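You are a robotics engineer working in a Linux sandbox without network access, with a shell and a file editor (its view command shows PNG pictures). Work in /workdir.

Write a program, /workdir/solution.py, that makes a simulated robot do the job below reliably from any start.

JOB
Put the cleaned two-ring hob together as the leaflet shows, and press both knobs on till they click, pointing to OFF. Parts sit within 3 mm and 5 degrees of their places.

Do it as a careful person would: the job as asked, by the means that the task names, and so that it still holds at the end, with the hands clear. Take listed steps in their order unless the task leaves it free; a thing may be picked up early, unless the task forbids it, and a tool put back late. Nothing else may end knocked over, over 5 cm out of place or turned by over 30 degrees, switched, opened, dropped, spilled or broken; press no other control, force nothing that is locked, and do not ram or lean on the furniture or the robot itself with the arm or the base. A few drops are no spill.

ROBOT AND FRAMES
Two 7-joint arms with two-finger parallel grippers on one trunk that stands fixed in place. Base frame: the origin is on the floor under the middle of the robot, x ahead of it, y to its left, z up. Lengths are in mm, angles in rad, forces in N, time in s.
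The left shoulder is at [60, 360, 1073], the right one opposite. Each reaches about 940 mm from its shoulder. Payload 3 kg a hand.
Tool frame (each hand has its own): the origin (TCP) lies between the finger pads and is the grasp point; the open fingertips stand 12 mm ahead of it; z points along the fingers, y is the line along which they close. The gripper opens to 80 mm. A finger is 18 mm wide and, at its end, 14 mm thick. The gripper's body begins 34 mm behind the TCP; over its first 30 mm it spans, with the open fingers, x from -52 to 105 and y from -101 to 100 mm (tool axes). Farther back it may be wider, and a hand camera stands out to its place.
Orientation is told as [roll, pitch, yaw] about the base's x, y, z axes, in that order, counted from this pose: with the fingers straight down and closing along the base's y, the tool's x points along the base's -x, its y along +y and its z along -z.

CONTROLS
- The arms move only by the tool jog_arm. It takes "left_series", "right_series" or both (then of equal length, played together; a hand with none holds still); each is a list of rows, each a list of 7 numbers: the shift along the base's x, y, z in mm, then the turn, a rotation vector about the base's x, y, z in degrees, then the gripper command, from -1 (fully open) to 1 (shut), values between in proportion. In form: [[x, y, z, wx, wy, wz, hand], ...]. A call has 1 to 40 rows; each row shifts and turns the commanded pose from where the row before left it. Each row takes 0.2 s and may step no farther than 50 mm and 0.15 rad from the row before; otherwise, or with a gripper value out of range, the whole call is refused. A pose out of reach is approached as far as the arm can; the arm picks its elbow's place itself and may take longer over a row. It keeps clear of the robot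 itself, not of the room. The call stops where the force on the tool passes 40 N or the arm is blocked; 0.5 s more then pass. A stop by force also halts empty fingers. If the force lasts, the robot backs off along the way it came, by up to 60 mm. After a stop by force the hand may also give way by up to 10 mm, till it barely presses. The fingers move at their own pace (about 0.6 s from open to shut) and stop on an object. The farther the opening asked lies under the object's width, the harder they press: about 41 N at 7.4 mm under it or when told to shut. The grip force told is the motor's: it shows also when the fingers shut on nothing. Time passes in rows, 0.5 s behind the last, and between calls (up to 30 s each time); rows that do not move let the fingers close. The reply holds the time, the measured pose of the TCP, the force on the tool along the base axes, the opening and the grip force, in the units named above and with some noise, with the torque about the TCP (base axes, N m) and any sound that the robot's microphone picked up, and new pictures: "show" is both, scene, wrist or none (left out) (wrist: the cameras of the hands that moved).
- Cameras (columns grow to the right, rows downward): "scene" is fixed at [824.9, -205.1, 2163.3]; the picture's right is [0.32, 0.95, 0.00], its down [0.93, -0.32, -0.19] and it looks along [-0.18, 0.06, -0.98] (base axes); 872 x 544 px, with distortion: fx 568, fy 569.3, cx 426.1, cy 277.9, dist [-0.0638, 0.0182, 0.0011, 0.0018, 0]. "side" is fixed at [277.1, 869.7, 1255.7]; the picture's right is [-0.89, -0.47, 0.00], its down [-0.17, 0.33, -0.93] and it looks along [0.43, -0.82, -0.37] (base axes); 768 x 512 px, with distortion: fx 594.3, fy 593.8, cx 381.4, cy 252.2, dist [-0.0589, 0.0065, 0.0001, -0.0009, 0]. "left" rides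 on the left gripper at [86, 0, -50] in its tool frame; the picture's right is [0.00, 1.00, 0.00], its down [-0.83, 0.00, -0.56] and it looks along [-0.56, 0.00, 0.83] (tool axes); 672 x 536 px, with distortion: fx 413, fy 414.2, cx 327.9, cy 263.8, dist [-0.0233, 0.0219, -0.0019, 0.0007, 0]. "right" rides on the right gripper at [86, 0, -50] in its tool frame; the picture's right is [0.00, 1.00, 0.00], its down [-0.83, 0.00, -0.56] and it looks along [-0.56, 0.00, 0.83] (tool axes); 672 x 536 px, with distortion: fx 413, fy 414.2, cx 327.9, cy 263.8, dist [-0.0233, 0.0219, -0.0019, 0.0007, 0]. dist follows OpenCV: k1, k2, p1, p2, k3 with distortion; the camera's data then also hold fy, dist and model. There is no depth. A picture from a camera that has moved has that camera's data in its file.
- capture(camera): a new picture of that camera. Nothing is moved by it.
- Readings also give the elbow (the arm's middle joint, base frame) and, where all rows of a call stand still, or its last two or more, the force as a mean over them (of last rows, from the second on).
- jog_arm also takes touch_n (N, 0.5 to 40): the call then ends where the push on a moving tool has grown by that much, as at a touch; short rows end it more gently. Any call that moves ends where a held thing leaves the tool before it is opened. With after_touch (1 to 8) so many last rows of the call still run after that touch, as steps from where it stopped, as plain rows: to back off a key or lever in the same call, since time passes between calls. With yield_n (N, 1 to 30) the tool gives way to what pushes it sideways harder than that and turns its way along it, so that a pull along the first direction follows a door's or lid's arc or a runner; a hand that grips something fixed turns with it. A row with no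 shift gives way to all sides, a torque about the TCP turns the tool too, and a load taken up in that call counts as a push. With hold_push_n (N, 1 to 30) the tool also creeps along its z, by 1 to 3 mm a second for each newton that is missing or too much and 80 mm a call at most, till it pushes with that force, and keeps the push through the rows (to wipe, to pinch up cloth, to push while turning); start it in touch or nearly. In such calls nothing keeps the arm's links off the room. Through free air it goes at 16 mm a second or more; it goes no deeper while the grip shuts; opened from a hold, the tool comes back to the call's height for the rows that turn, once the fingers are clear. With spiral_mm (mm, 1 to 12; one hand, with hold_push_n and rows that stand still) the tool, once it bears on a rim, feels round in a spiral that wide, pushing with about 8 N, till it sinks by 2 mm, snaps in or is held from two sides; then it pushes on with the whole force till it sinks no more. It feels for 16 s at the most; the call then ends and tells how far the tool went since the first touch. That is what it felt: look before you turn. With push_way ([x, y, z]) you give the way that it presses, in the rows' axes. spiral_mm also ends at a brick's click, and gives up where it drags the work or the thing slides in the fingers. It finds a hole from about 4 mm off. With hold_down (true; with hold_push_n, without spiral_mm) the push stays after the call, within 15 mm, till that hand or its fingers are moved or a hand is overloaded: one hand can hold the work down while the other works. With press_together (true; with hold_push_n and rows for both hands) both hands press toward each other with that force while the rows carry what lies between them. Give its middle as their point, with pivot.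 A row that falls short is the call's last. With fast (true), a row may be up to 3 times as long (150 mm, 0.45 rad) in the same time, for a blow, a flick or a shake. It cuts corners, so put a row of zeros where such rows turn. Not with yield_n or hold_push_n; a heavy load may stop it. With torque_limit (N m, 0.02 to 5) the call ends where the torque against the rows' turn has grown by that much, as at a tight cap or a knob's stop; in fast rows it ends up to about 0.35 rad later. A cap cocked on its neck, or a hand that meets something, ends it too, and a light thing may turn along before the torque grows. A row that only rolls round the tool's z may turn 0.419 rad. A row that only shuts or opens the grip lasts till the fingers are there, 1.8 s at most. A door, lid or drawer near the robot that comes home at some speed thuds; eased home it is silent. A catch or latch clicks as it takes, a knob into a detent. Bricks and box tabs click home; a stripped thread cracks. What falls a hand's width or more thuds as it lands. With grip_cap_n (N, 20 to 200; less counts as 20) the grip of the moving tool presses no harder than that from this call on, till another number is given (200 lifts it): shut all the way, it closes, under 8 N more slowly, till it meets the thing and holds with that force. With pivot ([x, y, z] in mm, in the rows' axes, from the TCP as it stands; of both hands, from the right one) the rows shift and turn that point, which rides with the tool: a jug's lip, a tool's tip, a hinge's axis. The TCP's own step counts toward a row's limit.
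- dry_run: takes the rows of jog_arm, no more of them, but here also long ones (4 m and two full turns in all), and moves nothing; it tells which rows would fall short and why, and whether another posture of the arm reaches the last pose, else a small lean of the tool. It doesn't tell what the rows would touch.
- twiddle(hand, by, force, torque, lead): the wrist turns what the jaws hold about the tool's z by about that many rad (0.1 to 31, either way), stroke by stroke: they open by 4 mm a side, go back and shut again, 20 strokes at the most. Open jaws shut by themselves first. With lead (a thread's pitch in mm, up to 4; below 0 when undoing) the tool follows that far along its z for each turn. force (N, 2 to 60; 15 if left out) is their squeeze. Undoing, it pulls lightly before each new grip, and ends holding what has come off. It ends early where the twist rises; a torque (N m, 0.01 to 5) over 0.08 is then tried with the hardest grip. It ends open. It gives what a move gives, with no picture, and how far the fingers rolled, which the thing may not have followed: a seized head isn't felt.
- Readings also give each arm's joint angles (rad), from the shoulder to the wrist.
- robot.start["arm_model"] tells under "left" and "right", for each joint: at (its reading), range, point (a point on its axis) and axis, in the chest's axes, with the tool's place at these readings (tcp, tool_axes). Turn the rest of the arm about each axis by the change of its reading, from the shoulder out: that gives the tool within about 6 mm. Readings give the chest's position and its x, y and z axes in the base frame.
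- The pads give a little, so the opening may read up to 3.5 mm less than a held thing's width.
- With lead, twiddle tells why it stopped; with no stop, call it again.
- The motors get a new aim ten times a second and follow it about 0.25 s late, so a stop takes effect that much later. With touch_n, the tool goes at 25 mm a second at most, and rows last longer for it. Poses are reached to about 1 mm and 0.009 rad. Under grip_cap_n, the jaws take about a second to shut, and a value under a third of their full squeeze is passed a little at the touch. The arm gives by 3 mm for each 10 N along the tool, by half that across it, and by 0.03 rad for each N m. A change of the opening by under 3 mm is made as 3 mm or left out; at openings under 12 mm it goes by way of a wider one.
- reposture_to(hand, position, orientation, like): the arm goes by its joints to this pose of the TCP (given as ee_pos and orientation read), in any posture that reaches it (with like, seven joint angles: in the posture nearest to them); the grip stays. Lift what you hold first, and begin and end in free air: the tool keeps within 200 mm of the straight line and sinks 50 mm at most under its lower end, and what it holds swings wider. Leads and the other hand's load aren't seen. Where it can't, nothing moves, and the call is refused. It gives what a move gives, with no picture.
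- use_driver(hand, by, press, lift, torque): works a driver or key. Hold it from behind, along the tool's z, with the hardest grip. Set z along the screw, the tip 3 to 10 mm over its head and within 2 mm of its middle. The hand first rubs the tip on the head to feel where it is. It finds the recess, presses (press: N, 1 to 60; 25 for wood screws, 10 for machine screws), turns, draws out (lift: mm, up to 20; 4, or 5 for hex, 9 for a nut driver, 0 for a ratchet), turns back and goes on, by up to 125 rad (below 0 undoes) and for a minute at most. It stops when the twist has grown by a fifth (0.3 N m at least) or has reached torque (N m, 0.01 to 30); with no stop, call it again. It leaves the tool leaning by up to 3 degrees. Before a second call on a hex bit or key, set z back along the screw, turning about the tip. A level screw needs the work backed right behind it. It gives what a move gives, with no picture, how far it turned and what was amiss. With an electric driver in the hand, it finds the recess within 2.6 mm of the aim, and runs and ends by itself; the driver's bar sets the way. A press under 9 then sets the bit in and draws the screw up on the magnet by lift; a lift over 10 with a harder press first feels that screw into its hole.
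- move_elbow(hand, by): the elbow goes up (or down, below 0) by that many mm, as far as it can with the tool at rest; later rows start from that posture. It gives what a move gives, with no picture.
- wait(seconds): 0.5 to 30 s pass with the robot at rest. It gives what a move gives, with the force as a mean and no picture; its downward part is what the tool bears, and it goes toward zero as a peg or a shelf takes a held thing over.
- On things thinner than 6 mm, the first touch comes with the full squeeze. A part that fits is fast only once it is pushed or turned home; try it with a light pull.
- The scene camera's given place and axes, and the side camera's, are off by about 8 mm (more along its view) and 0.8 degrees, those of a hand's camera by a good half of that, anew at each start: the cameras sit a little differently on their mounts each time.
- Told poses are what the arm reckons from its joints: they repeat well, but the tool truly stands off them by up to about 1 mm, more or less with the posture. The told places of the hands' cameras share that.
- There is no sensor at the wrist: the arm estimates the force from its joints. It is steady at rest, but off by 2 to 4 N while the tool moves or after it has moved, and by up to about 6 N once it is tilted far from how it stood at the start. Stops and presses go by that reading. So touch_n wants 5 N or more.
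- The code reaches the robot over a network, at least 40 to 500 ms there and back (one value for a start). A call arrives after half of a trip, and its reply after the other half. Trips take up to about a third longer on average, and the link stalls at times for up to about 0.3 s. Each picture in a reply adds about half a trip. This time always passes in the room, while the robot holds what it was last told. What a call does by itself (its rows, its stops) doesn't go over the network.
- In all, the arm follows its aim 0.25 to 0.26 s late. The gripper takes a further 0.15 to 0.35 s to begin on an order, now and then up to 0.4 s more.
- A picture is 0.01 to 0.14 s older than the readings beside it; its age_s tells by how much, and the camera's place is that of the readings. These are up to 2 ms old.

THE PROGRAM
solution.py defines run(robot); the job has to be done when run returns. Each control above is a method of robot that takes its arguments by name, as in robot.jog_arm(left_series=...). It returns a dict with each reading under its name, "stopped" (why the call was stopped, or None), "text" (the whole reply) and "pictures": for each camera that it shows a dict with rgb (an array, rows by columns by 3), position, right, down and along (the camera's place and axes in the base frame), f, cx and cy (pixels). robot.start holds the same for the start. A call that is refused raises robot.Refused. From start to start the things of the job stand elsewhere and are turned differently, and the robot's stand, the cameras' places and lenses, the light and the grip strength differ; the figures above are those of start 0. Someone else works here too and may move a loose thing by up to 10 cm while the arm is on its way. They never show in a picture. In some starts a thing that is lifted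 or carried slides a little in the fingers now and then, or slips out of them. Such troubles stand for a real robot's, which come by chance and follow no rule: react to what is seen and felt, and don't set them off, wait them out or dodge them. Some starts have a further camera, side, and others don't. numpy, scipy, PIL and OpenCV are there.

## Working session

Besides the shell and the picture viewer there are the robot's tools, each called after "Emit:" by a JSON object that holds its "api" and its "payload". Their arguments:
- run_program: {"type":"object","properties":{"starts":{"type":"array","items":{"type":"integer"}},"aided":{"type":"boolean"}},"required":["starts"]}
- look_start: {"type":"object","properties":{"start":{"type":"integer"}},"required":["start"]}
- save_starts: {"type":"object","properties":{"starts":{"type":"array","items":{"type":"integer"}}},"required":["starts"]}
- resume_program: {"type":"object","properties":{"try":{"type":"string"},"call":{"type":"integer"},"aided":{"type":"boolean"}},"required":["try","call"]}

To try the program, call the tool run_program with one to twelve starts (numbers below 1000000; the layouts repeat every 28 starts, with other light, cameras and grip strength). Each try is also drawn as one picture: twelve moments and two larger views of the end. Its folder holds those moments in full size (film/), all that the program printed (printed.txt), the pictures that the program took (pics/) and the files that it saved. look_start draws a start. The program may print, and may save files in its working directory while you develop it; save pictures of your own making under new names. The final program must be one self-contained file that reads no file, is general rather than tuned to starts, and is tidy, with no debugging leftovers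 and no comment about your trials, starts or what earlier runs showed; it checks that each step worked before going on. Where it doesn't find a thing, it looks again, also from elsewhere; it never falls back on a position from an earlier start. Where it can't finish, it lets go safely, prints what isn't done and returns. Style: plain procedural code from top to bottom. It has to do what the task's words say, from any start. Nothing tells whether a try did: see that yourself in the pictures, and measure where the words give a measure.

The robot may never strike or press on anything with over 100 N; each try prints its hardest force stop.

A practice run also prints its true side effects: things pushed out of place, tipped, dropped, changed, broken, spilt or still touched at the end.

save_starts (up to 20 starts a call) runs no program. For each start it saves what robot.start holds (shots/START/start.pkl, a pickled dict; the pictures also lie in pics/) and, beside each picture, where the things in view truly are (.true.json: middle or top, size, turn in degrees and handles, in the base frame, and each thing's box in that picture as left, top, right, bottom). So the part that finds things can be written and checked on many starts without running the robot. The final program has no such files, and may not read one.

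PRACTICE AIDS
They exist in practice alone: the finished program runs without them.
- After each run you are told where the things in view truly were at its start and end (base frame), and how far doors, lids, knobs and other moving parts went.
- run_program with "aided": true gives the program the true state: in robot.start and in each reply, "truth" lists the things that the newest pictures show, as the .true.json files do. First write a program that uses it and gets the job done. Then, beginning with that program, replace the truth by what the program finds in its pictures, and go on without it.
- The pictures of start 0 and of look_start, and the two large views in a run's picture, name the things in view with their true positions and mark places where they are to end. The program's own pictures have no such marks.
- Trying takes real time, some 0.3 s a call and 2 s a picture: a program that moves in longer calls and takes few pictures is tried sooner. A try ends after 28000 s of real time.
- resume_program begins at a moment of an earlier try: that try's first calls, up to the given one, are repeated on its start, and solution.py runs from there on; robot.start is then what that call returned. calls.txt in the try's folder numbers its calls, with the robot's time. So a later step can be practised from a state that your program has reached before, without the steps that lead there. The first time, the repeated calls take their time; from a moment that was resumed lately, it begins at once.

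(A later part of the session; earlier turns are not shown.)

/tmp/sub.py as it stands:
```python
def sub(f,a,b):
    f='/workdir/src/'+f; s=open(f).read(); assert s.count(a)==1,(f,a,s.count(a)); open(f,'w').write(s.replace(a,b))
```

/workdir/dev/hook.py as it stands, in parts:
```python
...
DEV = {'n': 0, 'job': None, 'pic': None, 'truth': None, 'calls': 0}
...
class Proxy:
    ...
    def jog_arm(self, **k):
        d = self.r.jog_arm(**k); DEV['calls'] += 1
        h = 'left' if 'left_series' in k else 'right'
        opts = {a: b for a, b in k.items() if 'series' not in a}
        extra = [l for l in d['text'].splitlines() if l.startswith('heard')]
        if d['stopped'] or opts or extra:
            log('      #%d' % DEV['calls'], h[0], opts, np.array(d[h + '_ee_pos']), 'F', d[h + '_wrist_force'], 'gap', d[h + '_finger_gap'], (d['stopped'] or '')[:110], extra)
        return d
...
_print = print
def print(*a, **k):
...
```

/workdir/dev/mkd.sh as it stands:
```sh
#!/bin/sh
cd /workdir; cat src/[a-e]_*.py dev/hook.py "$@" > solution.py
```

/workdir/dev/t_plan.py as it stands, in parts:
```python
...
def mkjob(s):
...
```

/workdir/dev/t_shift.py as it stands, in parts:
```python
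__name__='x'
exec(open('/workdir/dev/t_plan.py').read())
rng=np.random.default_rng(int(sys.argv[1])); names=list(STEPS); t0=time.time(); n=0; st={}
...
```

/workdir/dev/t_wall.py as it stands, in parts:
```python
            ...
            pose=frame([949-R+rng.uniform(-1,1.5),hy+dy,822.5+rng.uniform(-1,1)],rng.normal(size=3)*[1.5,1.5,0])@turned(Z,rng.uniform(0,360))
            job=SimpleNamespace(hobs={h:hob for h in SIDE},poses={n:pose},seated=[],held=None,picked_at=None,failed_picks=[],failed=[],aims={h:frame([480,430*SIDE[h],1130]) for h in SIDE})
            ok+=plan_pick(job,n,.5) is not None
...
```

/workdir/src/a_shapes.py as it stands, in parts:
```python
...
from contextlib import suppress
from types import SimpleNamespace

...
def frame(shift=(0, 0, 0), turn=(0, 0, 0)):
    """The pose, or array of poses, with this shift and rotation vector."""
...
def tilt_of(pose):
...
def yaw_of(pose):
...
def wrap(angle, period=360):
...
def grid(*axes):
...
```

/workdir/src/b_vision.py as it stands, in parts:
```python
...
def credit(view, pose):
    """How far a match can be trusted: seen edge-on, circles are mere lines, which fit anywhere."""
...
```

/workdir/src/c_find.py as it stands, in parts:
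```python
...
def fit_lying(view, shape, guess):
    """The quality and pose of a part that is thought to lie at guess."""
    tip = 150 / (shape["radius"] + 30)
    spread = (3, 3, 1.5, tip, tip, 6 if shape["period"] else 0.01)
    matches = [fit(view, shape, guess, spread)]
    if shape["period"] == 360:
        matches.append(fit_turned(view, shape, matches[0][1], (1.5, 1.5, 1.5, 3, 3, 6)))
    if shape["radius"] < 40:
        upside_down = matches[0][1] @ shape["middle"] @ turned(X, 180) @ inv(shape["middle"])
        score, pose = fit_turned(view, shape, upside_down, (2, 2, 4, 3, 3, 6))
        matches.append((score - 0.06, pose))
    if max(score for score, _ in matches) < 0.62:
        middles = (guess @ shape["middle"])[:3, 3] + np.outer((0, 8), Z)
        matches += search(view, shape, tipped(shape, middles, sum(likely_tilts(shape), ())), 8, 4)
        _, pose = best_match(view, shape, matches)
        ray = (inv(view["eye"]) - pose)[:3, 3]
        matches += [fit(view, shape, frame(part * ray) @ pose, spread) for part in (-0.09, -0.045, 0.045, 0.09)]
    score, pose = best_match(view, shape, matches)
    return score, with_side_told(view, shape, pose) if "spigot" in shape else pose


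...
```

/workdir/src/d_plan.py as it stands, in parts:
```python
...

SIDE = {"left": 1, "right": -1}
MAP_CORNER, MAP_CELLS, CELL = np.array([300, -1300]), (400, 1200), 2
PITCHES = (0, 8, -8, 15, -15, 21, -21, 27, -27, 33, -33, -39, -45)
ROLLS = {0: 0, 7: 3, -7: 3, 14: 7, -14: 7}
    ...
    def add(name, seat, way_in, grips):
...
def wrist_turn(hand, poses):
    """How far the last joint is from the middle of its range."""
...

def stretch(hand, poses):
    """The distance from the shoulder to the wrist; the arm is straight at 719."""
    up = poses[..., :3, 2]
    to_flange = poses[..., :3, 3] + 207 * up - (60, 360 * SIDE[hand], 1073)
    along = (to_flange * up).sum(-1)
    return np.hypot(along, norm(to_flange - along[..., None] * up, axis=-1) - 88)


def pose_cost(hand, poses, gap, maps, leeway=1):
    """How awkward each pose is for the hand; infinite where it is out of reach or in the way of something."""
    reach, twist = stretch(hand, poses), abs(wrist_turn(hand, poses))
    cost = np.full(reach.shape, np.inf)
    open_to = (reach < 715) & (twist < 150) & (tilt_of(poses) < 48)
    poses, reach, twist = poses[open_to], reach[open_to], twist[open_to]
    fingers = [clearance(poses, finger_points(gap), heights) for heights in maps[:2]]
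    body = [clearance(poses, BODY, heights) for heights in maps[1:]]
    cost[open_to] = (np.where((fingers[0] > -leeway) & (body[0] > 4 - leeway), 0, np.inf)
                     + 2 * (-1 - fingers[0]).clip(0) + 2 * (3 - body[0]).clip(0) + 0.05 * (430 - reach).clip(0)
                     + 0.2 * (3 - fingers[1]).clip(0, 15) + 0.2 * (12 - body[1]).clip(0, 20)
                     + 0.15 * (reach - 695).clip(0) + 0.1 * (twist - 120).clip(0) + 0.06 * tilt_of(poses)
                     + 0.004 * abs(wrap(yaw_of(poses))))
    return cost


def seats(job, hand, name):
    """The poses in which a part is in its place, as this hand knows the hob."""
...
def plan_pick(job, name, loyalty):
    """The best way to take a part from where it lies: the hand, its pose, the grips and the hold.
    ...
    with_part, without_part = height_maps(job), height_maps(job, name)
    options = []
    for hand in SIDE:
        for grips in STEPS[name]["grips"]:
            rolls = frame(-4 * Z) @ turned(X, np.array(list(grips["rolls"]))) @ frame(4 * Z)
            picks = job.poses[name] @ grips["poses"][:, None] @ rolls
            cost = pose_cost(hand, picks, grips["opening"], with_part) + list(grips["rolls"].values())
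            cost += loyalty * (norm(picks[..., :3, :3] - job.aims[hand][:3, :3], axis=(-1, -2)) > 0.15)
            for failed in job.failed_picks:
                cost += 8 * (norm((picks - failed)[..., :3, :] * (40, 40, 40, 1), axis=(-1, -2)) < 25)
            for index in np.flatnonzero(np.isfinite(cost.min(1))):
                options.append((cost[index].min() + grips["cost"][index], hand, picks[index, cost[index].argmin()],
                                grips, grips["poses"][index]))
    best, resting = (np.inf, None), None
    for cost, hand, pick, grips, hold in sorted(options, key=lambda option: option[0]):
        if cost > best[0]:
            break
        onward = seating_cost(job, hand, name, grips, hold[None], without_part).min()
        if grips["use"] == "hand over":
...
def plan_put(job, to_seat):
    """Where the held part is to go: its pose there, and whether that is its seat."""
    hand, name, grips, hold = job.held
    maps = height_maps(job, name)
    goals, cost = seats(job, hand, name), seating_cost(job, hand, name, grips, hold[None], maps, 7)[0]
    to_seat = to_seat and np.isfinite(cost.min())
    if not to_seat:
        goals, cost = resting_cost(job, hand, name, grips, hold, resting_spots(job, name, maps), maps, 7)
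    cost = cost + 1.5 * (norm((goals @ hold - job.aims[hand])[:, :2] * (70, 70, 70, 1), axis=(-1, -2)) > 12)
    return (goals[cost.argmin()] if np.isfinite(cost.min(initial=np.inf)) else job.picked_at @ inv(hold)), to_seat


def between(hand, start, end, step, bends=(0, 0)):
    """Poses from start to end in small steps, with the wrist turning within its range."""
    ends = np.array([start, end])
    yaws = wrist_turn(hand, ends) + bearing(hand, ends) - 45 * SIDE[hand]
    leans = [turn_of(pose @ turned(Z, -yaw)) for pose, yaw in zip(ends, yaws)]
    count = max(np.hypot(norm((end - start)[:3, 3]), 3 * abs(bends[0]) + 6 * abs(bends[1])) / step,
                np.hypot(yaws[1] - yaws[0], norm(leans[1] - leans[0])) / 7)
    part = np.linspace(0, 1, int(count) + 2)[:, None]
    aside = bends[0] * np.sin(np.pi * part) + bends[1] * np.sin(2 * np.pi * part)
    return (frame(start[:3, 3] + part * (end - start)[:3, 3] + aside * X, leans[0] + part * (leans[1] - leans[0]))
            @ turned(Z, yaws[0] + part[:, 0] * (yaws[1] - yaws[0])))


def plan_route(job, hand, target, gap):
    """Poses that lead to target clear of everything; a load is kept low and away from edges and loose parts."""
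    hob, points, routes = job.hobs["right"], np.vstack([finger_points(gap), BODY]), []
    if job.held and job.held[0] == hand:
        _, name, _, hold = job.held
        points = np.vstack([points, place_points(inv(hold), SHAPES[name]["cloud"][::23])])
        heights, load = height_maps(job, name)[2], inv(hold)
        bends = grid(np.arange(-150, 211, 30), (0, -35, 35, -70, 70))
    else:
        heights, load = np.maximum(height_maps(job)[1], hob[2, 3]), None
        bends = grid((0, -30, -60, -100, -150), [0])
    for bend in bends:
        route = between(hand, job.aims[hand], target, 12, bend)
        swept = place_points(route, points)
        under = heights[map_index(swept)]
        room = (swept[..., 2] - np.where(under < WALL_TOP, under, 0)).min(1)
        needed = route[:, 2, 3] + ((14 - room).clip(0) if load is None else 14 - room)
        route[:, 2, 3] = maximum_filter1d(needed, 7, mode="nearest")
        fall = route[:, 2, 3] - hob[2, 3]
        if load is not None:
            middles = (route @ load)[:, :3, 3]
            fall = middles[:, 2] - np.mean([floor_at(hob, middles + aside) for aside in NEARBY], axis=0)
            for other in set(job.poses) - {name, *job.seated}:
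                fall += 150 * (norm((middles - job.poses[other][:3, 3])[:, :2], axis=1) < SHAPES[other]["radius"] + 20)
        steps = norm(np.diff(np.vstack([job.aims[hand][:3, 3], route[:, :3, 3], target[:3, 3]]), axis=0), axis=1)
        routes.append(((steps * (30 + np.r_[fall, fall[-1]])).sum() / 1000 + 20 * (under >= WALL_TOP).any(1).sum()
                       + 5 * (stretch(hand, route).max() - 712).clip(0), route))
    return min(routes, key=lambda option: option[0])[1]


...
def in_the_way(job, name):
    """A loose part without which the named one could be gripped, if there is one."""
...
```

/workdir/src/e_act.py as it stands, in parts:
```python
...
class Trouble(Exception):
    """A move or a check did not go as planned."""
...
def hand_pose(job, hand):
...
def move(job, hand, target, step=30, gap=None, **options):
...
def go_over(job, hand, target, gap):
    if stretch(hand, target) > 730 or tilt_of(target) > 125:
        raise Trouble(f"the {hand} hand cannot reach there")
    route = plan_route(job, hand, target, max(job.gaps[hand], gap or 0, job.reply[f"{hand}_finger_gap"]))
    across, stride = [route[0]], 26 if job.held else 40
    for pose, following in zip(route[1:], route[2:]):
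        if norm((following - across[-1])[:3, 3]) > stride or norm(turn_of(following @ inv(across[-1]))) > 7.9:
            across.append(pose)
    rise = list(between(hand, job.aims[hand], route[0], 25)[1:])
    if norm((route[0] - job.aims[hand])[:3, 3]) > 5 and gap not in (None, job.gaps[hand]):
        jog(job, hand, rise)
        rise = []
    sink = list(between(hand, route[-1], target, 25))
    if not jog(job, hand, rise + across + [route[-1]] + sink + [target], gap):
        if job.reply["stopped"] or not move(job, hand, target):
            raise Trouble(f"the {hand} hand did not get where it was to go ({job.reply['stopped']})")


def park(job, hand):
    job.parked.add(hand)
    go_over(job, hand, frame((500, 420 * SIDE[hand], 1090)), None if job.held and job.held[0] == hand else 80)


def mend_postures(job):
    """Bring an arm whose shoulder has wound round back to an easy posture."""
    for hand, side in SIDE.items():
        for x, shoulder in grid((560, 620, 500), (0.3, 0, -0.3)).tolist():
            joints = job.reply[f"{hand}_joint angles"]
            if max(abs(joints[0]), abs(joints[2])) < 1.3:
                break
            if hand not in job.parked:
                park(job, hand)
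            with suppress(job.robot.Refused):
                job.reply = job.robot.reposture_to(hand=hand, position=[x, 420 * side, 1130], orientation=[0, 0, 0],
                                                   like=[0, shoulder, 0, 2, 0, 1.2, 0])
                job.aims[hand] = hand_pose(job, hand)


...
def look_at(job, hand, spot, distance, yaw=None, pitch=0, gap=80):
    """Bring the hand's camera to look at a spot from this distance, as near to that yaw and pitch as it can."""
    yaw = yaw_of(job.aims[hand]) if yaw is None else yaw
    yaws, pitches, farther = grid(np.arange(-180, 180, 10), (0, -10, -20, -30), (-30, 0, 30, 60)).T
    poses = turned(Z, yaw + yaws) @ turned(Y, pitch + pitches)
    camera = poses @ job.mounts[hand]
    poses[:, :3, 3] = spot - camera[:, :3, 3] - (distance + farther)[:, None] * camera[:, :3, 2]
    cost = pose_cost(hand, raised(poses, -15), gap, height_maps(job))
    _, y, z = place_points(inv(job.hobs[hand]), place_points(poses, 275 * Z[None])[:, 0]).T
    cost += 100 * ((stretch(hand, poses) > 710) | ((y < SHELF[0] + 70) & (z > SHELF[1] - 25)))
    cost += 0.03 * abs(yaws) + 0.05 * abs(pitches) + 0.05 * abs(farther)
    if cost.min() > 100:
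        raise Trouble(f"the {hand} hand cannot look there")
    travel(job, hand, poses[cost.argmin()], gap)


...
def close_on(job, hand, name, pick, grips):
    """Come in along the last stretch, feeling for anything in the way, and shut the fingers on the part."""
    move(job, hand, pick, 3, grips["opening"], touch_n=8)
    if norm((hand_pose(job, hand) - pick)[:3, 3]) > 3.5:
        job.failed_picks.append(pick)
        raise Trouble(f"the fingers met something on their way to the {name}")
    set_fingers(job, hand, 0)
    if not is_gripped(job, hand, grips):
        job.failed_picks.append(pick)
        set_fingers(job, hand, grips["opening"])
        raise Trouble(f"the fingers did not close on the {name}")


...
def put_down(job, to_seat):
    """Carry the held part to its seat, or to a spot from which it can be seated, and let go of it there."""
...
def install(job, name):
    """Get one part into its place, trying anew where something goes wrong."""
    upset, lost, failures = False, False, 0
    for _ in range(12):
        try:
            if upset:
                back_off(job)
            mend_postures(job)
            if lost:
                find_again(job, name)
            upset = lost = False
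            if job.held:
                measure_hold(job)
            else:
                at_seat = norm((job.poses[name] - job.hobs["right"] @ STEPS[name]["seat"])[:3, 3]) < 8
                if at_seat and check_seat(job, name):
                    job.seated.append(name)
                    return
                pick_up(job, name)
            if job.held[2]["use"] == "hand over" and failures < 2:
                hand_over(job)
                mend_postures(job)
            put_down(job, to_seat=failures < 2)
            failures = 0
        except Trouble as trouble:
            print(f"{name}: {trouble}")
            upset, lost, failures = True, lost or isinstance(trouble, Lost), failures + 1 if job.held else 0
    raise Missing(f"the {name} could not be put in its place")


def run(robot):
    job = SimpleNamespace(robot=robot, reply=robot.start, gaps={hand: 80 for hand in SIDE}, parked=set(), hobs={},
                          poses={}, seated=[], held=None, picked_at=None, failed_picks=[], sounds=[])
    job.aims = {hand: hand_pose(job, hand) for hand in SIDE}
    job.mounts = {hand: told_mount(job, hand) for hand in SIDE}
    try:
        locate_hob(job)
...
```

```bash
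cd /workdir; cat > /tmp/e1.py <<'EOF'
exec(open('/tmp/sub.py').read())
sub('d_plan.py','''def stretch(hand, poses):
    """The distance from the shoulder to the wrist; the arm is straight at 719."""
    up = poses[..., :3, 2]
    to_flange = poses[..., :3, 3] + 207 * up - (60, 360 * SIDE[hand], 1073)
    along = (to_flange * up).sum(-1)
    return np.hypot(along, norm(to_flange - along[..., None] * up, axis=-1) - 88)
''','''def shoulder_to_wrist(hand, poses):
    up = poses[..., :3, 2]
    to_flange = poses[..., :3, 3] + 207 * up - (60, 360 * SIDE[hand], 1073)
    outward = to_flange - (to_flange * up).sum(-1, keepdims=True) * up
    return to_flange - 88 * outward / norm(outward, axis=-1, keepdims=True)


def stretch(hand, poses):
    """The distance from the shoulder to the wrist; the arm is straight at 719."""
    return norm(shoulder_to_wrist(hand, poses), axis=-1)


def wrist_bend(hand, poses):
    """About how far the hand is bent down or aside from the forearm; in line with it, the wrist flips over."""
    x, y, z = np.moveaxis(shoulder_to_wrist(hand, poses), -1, 0)
    out, reach = np.hypot(x, y), np.sqrt(x * x + y * y + z * z)
    slope = np.arctan2(z, out) - np.arccos(np.clip((reach + 47600 / reach) / 786, -1, 1)) - np.radians(12)
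    up_x, up_y, up_z = np.moveaxis(poses[..., :3, 2], -1, 0)
    down = up_z * np.cos(slope) - (up_x * x + up_y * y) / out * np.sin(slope)
    aside = abs(up_y * x - up_x * y) / out - 0.35
    return np.degrees(np.hypot(down.clip(0), aside.clip(0)))
''')
sub('d_plan.py','''    reach, twist = stretch(hand, poses), abs(wrist_turn(hand, poses))
    cost = np.full(reach.shape, np.inf)
    open_to = (reach < 715) & (twist < 150) & (tilt_of(poses) < 48)
    poses, reach, twist = poses[open_to], reach[open_to], twist[open_to]
''','''    reach, twist, bend = stretch(hand, poses), abs(wrist_turn(hand, poses)), wrist_bend(hand, poses)
    cost = np.full(reach.shape, np.inf)
    open_to = (reach < 715) & (twist < 150) & (bend > 5) & (tilt_of(poses) < 48)
    poses, reach, twist, bend = poses[open_to], reach[open_to], twist[open_to], bend[open_to]
''')
sub('d_plan.py','''                     + 0.004 * abs(wrap(yaw_of(poses))))
    return cost
''','''                     + 0.4 * (20 - bend).clip(0) + 0.004 * abs(wrap(yaw_of(poses))))
    return cost


def shunned(job, poses):
    """A cost for the hand's poses that are like those in which something went wrong before."""
    return sum(8 * (norm((poses - failed)[..., :2, :] * (40, 40, 40, 1), axis=(-1, -2)) < 25) for failed in job.failed)
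''')
sub('d_plan.py','''            for failed in job.failed_picks:
                cost += 8 * (norm((picks - failed)[..., :3, :] * (40, 40, 40, 1), axis=(-1, -2)) < 25)
''','''            cost += shunned(job, picks)
''')
sub('d_plan.py','''    cost = cost + 1.5 * (norm((goals @ hold - job.aims[hand])[:, :2] * (70, 70, 70, 1), axis=(-1, -2)) > 12)
''','''    cost = cost + 1.5 * (norm((goals @ hold - job.aims[hand])[:, :2] * (70, 70, 70, 1), axis=(-1, -2)) > 12)
    cost += shunned(job, goals @ hold)
''')
sub('d_plan.py','''def between(hand, start, end, step, bends=(0, 0)):
    """Poses from start to end in small steps, with the wrist turning within its range."""''','''def between(hand, start, end, step, bends=(0, 0), upright=0):
    """Poses from start to end in small steps, with the wrist turning within its range.

    The way may bend toward x in one arc and in two; with upright, the hand straightens up on it.
    """''')
sub('d_plan.py','''                np.hypot(yaws[1] - yaws[0], norm(leans[1] - leans[0])) / 7)
''','''                np.hypot(yaws[1] - yaws[0], norm(leans[1] - leans[0]) + 3 * upright * max(map(norm, leans))) / 7)
''')
sub('d_plan.py','''    return (frame(start[:3, 3] + part * (end - start)[:3, 3] + aside * X, leans[0] + part * (leans[1] - leans[0]))
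''','''    lean = (leans[0] + part * (leans[1] - leans[0])) * (1 - upright * np.sin(np.pi * part))
    return (frame(start[:3, 3] + part * (end - start)[:3, 3] + aside * X, lean)
''')
sub('d_plan.py','''    for bend in bends:
        route = between(hand, job.aims[hand], target, 12, bend)
''','''    for bend, upright in product(bends, (0, 1) if max(tilt_of(job.aims[hand]), tilt_of(target)) > 12 else (0,)):
        route = between(hand, job.aims[hand], target, 12, bend, upright)
''')
sub('d_plan.py','''                       + 5 * (stretch(hand, route).max() - 712).clip(0), route))
''','''                       + 5 * (stretch(hand, route).max() - 712).clip(0)
                       + 5 * (20 - wrist_bend(hand, route).min()).clip(0) + 3 * upright, route))
''')
sub('a_shapes.py','''from types import''','''from itertools import product
from types import''')
sub('d_plan.py','''PITCHES = (0, 8, -8, 15, -15, 21, -21, 27, -27, 33, -33, -39, -45)''','''PITCHES = (0, 8, -8, 15, -15, 21, -21, 27, -27, 33, -30, -33, -36, -39, -45)''')
s=open('/workdir/src/e_act.py').read().replace('failed_picks','failed'); open('/workdir/src/e_act.py','w').write(s)
sub('e_act.py','''        if job.reply["stopped"] or not move(job, hand, target):
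            raise Trouble(f"the {hand} hand did not get where it was to go ({job.reply['stopped']})")
''','''        nearly_there = not job.reply["stopped"] and norm((target - job.aims[hand])[:3, 3]) < 30
        if not (nearly_there and move(job, hand, target)):
            job.failed.append(target)
            raise Trouble(f"the {hand} hand did not get where it was to go ({job.reply['stopped'] or 'out of reach'})")
''')
sub('e_act.py','''def mend_postures(job):
    """Bring an arm whose shoulder has wound round back to an easy posture."""
    for hand, side in SIDE.items():
        for x, shoulder in grid((560, 620, 500), (0.3, 0, -0.3)).tolist():
            joints = job.reply[f"{hand}_joint angles"]
            if max(abs(joints[0]), abs(joints[2])) < 1.3:
                break
            if hand not in job.parked:
                park(job, hand)
            with suppress(job.robot.Refused):
                job.reply = job.robot.reposture_to(hand=hand, position=[x, 420 * side, 1130], orientation=[0, 0, 0],
                                                   like=[0, shoulder, 0, 2, 0, 1.2, 0])
                job.aims[hand] = hand_pose(job, hand)
''','''def swing(job, hand, position, pitch, **posture):
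    """Move an arm by its joints, if the robot finds a way."""
    with suppress(job.robot.Refused):
        job.reply = job.robot.reposture_to(hand=hand, position=position, orientation=[0, pitch, 0], **posture)
        job.aims[hand] = hand_pose(job, hand)
        job.parked.add(hand) if pitch == 0 else job.parked.discard(hand)


def mend_postures(job):
    """Bring an arm whose shoulder has wound round, or whose wrist has flipped over, back to an easy posture."""
    for hand, side in SIDE.items():
        for shoulder, x in grid((0.3, 0, -0.3), (560, 620, 500)).tolist():
            joints = job.reply[f"{hand}_joint angles"]
            if abs(joints[4]) > 2 or joints[5] < 0:
                swing(job, hand, [x + 140, job.aims[hand][1, 3] + 60 * side, 1130 + 200 * shoulder], -1.2)
            elif max(abs(joints[0]), abs(joints[2])) < 1.3:
                break
            elif hand not in job.parked:
                park(job, hand)
            swing(job, hand, [x, 420 * side, 1130], 0, like=[0, shoulder, 0, 2, 0, 1.2, 0])
''')
sub('e_act.py','''    cost += 0.03 * abs(yaws) + 0.05 * abs(pitches) + 0.05 * abs(farther)
''','''    cost += 0.03 * abs(yaws) + 0.05 * abs(pitches) + 0.05 * abs(farther) + shunned(job, poses)
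''')
for f in ('t_plan.py','t_shift.py'):
    s=open('/workdir/dev/'+f).read().replace('failed_picks','failed'); open('/workdir/dev/'+f,'w').write(s)
EOF
python3 /tmp/e1.py; grep -l failed_picks dev/*.py; cat dev/mkr.py
```

```text
dev/t_wall.py
dev/x3.py
dev/x_common.py
import sys,pickle,glob,numpy as np
run,n=sys.argv[1],int(sys.argv[2])
p=pickle.load(open(f'/workdir/runs/{run}/v{n:03d}.pkl','rb')); j=pickle.load(open(sorted(glob.glob(f'/workdir/runs/{run}/job*.pkl'))[0],'rb'))
L=lambda d:'{'+','.join('%r:np.array(%r)'%(k,v.tolist()) for k,v in d.items())+'}'
open('/workdir/dev/resume_gen.py','w').write(f'''
def _setup(job):
    job.hobs={L(p['hobs'])}; job.mounts={L(j['mounts'])}; job.poses={L(p['poses'])}; job.seated={p['seated']!r}
    job.gaps={{h:job.reply[h+'_finger_gap'] for h in SIDE}}
    job.parked={{h for h in SIDE if abs(job.aims[h][1,3]-420*SIDE[h])<15 and job.aims[h][2,3]>1070}}
    DEV['job']=job
    find_again(job, next(n for n in STEPS if n not in job.seated))
locate_hob=_setup
calibrate_hand=lambda job,hand:None
survey=lambda job:None
_install=install
def install(job,name):
    if name not in job.seated: _install(job,name)
''')
print('call',p['call'])
```

```bash
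cd /workdir; export OMP_NUM_THREADS=1; cat > /tmp/e1.py <<'EOF'
exec(open('/tmp/sub.py').read())
sub('d_plan.py','''    slope = np.arctan2(z, out) - np.arccos(np.clip((reach + 47600 / reach) / 786, -1, 1)) - np.radians(12)
''','''    at_wrist = np.arccos(np.clip((reach ** 2 + FOREARM ** 2 - UPPER_ARM ** 2) / (2 * reach * FOREARM), -1, 1))
    slope = np.arctan2(z, out) - at_wrist - np.radians(12)
''')
sub('d_plan.py','''SIDE = {"left": 1, "right": -1}
''','''SIDE = {"left": 1, "right": -1}
UPPER_ARM, FOREARM = 327, 393
''')
sub('e_act.py','''        job.parked.add(hand) if pitch == 0 else job.parked.discard(hand)
''','''        job.parked.discard(hand)
''')
sub('e_act.py','''                swing(job, hand, [x + 140, job.aims[hand][1, 3] + 60 * side, 1130 + 200 * shoulder], -1.2)
''','''                y = float(np.clip(job.aims[hand][1, 3] + 60 * side, -420, 420))
                swing(job, hand, [x + 140, y, 1160 - 100 * shoulder], -1.2)
''')
sub('e_act.py','''            elif hand not in job.parked:
                park(job, hand)
''','''            elif hand not in job.parked:
                with suppress(Trouble):
                    park(job, hand)
''')
sub('e_act.py','''    job.parked.add(hand)
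    go_over(job, hand, frame((500, 420 * SIDE[hand], 1090)), None if job.held and job.held[0] == hand else 80)
''','''    go_over(job, hand, frame((500, 420 * SIDE[hand], 1090)), None if job.held and job.held[0] == hand else 80)
    job.parked.add(hand)
''')
sub('e_act.py','''def run(robot):
''','''def clear_hands(job):
    """Set down what is still held, and take both hands out of the way."""
    for _ in range(4):
        try:
            mend_postures(job)
            if job.held:
                put_down(job, to_seat=False)
            for hand in set(SIDE) - job.parked:
                park(job, hand)
            return
        except (Trouble, job.robot.Refused) as trouble:
            print(f"Clearing the hands: {trouble}")


def run(robot):
''')
sub('e_act.py','''    try:
        if job.held:
            put_down(job, to_seat=False)
        for hand in set(SIDE) - job.parked if job.hobs else ():
            park(job, hand)
    except (Trouble, robot.Refused) as trouble:
        print(f"Could not clear the hands: {trouble}")
''','''    if job.hobs:
        clear_hands(job)
''')
s=open('/workdir/dev/hook.py').read()
s=s.replace('''        opts = {a: b for''','''        with open('joints.txt', 'a') as f: _print(DEV['calls'], int(h == 'left'), *d[h + '_ee_pos'], *d[h + '_orientation'], *d[h + '_joint angles'], *d[h + '_elbow'], file=f)
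        opts = {a: b for''')
open('/workdir/dev/hook.py','w').write(s)
EOF
python3 /tmp/e1.py; sed -i 's/failed_picks=\[\],//' dev/t_wall.py; (timeout 550 python3 dev/t_plan.py $(seq 0 13) > /tmp/w1.txt & timeout 550 python3 dev/t_plan.py $(seq 14 27) > /tmp/w2.txt; wait); cat /tmp/w1.txt /tmp/w2.txt | cut -c1-330
```

```text
0 2s lpan:l y12 t13 r12>y-15 | span:r y-45 t19 r6>y-0 | shead:l y-63 t0 r0>y30 @648,0,898 | lknob:l y7 t8 r0>y-45 @594,-120,898
1 2s lpan:l y12 t13 r12>y-15 | span:r y-45 t19 r6>y-0 | shead:l y-82 t0 r0>y0 @675,-30,898 | lknob:l y9 t15 r0>y-75 @594,210,898
2 2s lpan:l y45 t13 r12>y-15 | span:r y-45 t13 r12>y-0 | shead:l y31 t0 r0>y-10 @675,-30,898 | lknob:l y18 t21 r0>y0 @594,-120,898
3 2s lpan:l y45 t19 r6>y-15 | span:r y-44 t19 r6>y-0 | shead:l y-79 t0 r0>y30 @648,0,898 | lknob:l y3 t8 r0>y-75 @594,210,898
4 2s lpan:l y1 t13 r12>y-15 | span:r y-45 t13 r12>y-0 | shead:l y43 t0 r0>y-40 @675,-30,898 | rknob:r y-6 t8 r0>y150 @594,-180,898
5 2s lpan:l y43 t13 r12>y-15 | span:r y-15 t19 r6>y-0 | NOPICK large burner head [ 547.79 -621.15] | shead:l y-3 t0 r0>y-120 @675,-30,898 | lknob:l y7 t27 r0>y15 @594,-180,898
6 2s lpan:l y45 t13 r12>y-15 | span:r y-45 t19 r6>y-0 | shead:l y-134 t0 r0>y0 @675,-30,898 | lknob:l y9 t30 r0>y-90 @594,210,898
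7 2s lpan:l y44 t13 r12>y-15 | span:r y-33 t19 r6>y-0 | shead:l y-5 t0 r0>y160 @675,-30,898 | lknob:l y4 t15 r0>y30 @594,-120,898
8 2s lpan:l y14 t13 r12>y-15 | span:r y-0 t13 r12>y-0 | shead:l y39 t0 r0>y0 @648,0,898 | sring:r y-10 t27 r0>y90 @621,-210,898 | lknob:l y2 t36 r0>y15 @594,-180,899
9 2s lpan:l y45 t19 r6>y-15 | span:r y-45 t13 r12>y-0 | shead:l y18 t0 r0>y0 @648,0,898 | lring:l y-0 t15 r0>y-0 | wring:r y16 t21 r0>y-0 | lknob:l y10 t33 r0>y60 @594,390,822
10 2s lpan:l y45 t19 r6>y-15 | span:r y-46 t13 r12>y-0 | shead:l y-148 t0 r0>y30 @621,210,898 | scap:r y-31 t15 r0>y0 | lknob:l y-10 t33 r0>y30 @594,210,898
11 2s lpan:l y45 t13 r12>y-15 | span:r y-45 t13 r12>y-0 | shead:l y57 t0 r0>y-40 @675,-30,898
12 2s lpan:l y45 t19 r6>y-15 | span:r y-45 t13 r12>y-0 | shead:l y30 t0 r0>y-10 @675,-30,898 | lknob:l y16 t30 r0>y0 @594,-120,898
13 2s lpan:l y45 t13 r12>y-15 | span:r y-15 t19 r6>y-0 | shead:l y-60 t0 r0>y-0 @675,-30,898
14 2s lpan:l y45 t13 r12>y-15 | span:r y-45 t19 r6>y-0 | shead:l y30 t0 r0>y-10 @675,-30,898
15 2s lpan:l y44 t19 r6>y-0 | span:r y-16 t13 r12>y-0 | shead:l y5 t0 r0>y-10 @675,-30,898
16 2s lpan:l y45 t19 r6>y-15 | span:r y-20 t19 r6>y-0 | shead:l y12 t0 r0>y-40 @675,-30,898 | lknob:l y26 t8 r0>y-75 @594,210,898
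17 2s lpan:l y16 t13 r12>y-15 | span:r y-36 t19 r6>y0 | shead:l y-117 t0 r0>y-10 @675,-30,898 | lknob:l y-12 t8 r0>y60 @621,390,822
18 2s lpan:l y45 t19 r6>y-15 | span:r y-45 t19 r6>y-0 | shead:l y-82 t0 r0>y0 @675,-30,898
19 2s lpan:l y45 t13 r12>y-15 | span:r y-45 t13 r12>y-0 | shead:l y57 t0 r0>y-40 @621,210,898 | wring:r y33 t17 r7>y-0
20 2s lpan:l y45 t19 r6>y-15 | span:r y-43 t13 r12>y-0 | shead:l y-132 t0 r0>y-0 @675,-30,898 | lknob:l y-0 t15 r0>y15 @594,-120,898
21 2s lpan:l y15 t13 r12>y0 | span:r y-15 t13 r12>y-0 | shead:l y-5 t0 r0>y20 @648,0,898 | wring:r y38 t17 r7>y-0 | lknob:l y2 t15 r0>y-45 @594,-120,898
22 2s lpan:l y15 t19 r6>y-15 | span:r y-45 t13 r12>y-0 | lhead:r y-16 t36 r0>y-60 @621,-210,898 | shead:l y-27 t0 r0>y-40 @675,-30,898 | lcap:l y11 t27 r0>y-120 @783,450,822
23 2s lpan:l y49 t13 r12>y-15 | span:r y-45 t13 r12>y-0 | shead:l y40 t0 r0>y-40 @675,-30,898
24 2s lpan:l y45 t19 r6>y-15 | span:r y2 t13 r12>y-0 | shead:l y-43 t0 r0>y0 @675,-30,898 | lknob:l y-31 t8 r0>y30 @594,-120,898
25 2s lpan:l y45 t13 r12>y-15 | span:r y-45 t19 r6>y-0 | shead:l y42 t0 r0>y-10 @675,-30,898 | lknob:l y3 t30 r0>y-135 @621,390,822 | rknob:r y-35 t21 r0>y30 @594,210,898
26 2s lpan:l y45 t13 r12>y-15 | span:r y-51 t19 r6>y-0 | shead:l y30 t0 r0>y-10 @675,-30,898 | sring:r y-32 t15 r0>y-0 | lknob:l y-9 t15 r0>y0 @594,-120,898
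27 2s lpan:l y2 t7 r18>y-15 | span:r y-47 t13 r12>y-0 | shead:l y6 t0 r0>y-30 @675,-30,898 | lcap:l y3 t15 r0>y-0 | lknob:l y3 t8 r0>y-60 @594,210,898
```

```bash
cd /workdir; export OMP_NUM_THREADS=1; awk '/^== large burner head/,/^== small burner head/' runs/025_start1016/log.txt | cut -c1-200 | head -20; grep -h -A3 "^== large burner head" runs/*_start5/log.txt | cut -c1-200; cat > /tmp/t.py <<'EOF'
__name__='x'
exec(open('/workdir/dev/t_plan.py').read())
job=mkjob(5)
for n in list(STEPS)[:2]: job.poses[n]=seats(job,'left',n)[0]
n='large burner head'
print(job.poses[n][:3,3],yaw_of(job.poses[n]))
for k,v in job.poses.items(): print(k,v[:3,3])
print(plan_pick(job,n,.5))
wrist_bend=lambda h,p: 0*tilt_of(p)+50
r=plan_pick(job,n,.5); print(r and (r[0],r[1],tilt_of(r[1]),yaw_of(r[1])))
print(in_the_way(job,n))
EOF
python3 /tmp/t.py
```

```text
== large burner head call 76 t 182.0 cpu 46
   pick plan ('right', '(568.9,-612.4,847.3 y145.3 t1.0)', 60, 'seat', 'reach 477')
   look v27 q0.71 (548.4,-593.0,854.5 y165.8 t125.6) moved [-20.9  19.5  32.3]  ERR [-105.8    2.8    7. ] dyaw -20 ttilt 0
   pick plan ('right', '(546.9,-593.9,857.5 y-27.0 t42.0)', 19.0, 'hand over', 'reach 371')
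   look v28 q0.72 (548.6,-608.3,858.0 y80.5 t147.6) moved [  0.2 -15.3   3.5]  ERR [-119.6  -16.2   10.6] dyaw -106 ttilt 0
   pick plan ('right', '(550.2,-608.3,860.5 y9.7 t32.4)', 19.0, 'hand over', 'reach 574')
   look v29 q0.55 (537.9,-589.1,838.2 y118.4 t97.5) moved [-10.7  19.1 -19.8]  ERR [-137.3    3.6    2.9] dyaw -68 ttilt 0
   pick plan None
   pick plan None
   pick plan None
   pick plan None
PRINT large burner head: there was no room to grip the large burner head
  find_again large burner head (537.9,-589.1,838.2 y118.4 t97.5)
   look v31 q0.79 (657.3,-598.3,822.7 y-174.3 t0.7) moved [-0.5 -0.3 -0.2]  ERR [ 0.1 -0.7 -0.3] dyaw -0 ttilt 0
  found (657.3,-598.3,822.7 y-174.3 t0.7) pics 30 31 cpu 2
   pick plan ('right', '(657.0,-598.1,847.7 y5.7 t0.7)', 60, 'set down', 'reach 552')
   look v32 q0.75 (657.2,-598.2,822.5 y-174.5 t0.5) moved [-0.1  0.1 -0.1]  ERR [ 0.1 -0.7 -0.4] dyaw -1 ttilt 0
   pick plan ('right', '(658.5,-599.2,847.5 y145.5 t14.5)', 60, 'seat', 'reach 610')
   look v33 q0.65 (657.3,-598.1,822.4 y-174.2 t0.1) moved [ 0.1  0.1 -0.1]  ERR [ 0.2 -0.6 -0.6] dyaw -0 ttilt 0
   pick plan ('right', '(658.7,-599.1,847.4 y145.8 t14.9)', 60, 'seat', 'reach 612')
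== large burner head call 79 t 218.1 cpu 53
   pick plan ('right', '(546.0,-621.4,846.4 y66.1 t4.7)', 60, True, 'reach 468')
   look v28 q0.22 (547.0,-620.7,822.6 y103.7 t8.4) moved [ 0.5 -1.3  1.1]  ERR [-1.2 -1.4 -2.2] dyaw -0 ttilt 34
  survey ['large burner head'] [ 546.5 -619.4  821.5]
--
== large burner head call 76 t 214.7 cpu 54
   pick plan ('right', '(545.7,-620.8,846.2 y88.8 t4.7)', 60, True, 'reach 450')
   look v27 q0.69 (556.3,-622.3,826.4 y100.9 t34.7) moved [ 8.6 -1.5  5.1]  ERR [ 0.7 -0.7  0.8] dyaw -3 ttilt 34
   pick plan ('right', '(543.1,-621.6,847.5 y141.1 t24.1)', 60, True, 'reach 396')
[ 547.79 -621.15  804.  ] 104.0
large drip pan [729.  50. 898.]
large burner head [ 547.79 -621.15  804.  ]
large flame ring [688. 460. 823.]
large burner cap [783. 456. 823.]
large pan support [645. 307. 823.]
small drip pan [ 729. -215.  898.]
small burner head [585.81 490.72 823.  ]
small flame ring [ 650. -787.  820.]
small burner cap [ 715. -710.  817.]
small pan support [ 644. -450.  823.]
wok ring [ 866. -721.  819.]
left knob [913. 523. 823.]
right knob [ 705. -605.  823.]
None
None
None
```

```bash
cd /workdir; rm -f /tmp/a.png; python3 -c "
import cv2,numpy as np
cv2.imwrite('/tmp/a.png',np.hstack([cv2.imread('runs/025_start1016/o%03d.jpg'%n) for n in (27,28,29)]))"
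```

```text
(no output)
```

View /tmp/a.png

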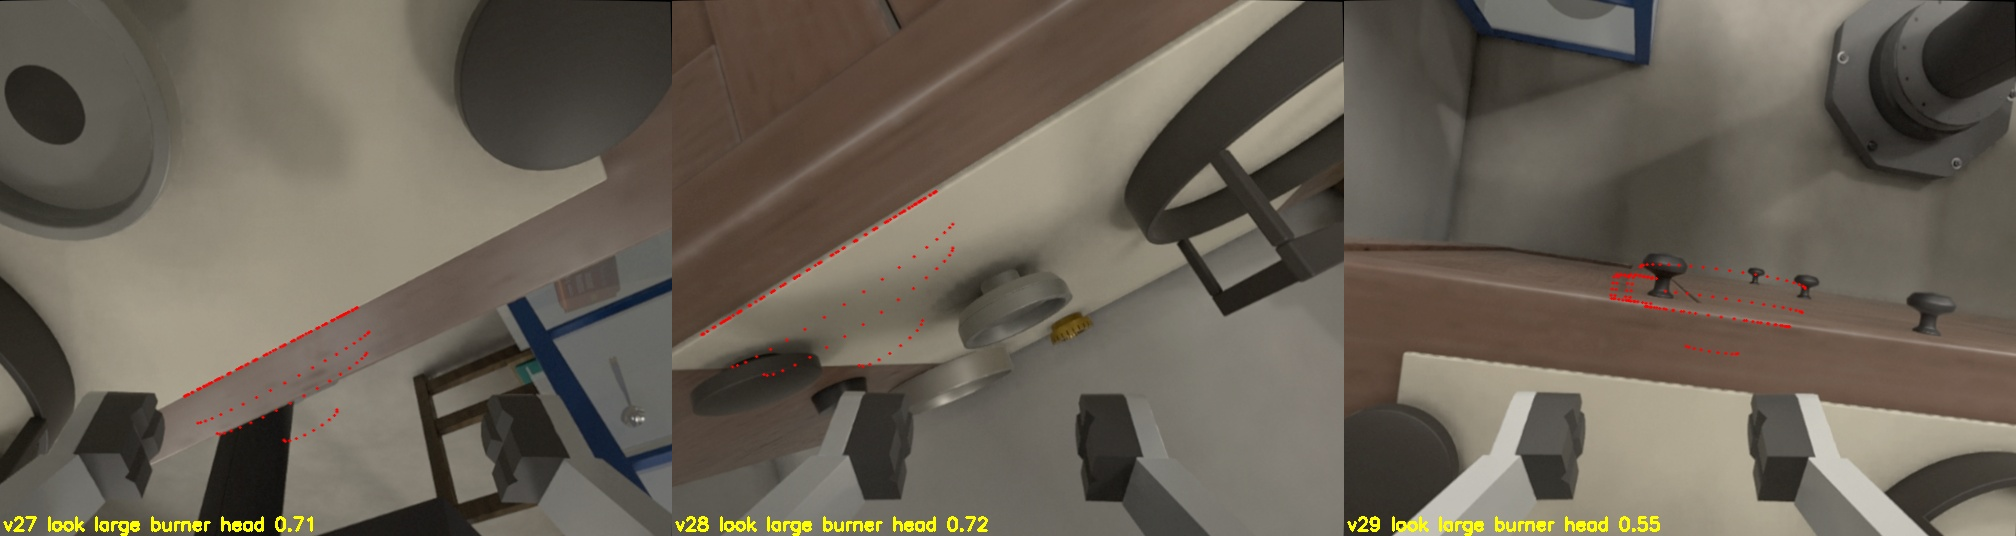

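```bash
cd /workdir; export OMP_NUM_THREADS=1; cat > /tmp/e1.py <<'EOF'
exec(open('/tmp/sub.py').read())
sub('c_find.py','''        matches += [fit(view, shape, frame(part * ray) @ pose, spread) for part in (-0.09, -0.045, 0.045, 0.09)]
''','''        along_ray = [fit(view, shape, frame(part * ray) @ pose, spread) for part in (-0.09, -0.045, 0.045, 0.09)]
        matches += [(score * credit(view, pose), pose) for score, pose in along_ray]
''')
EOF
python3 /tmp/e1.py; sh dev/mkd.sh
```

```text
(no output)
```

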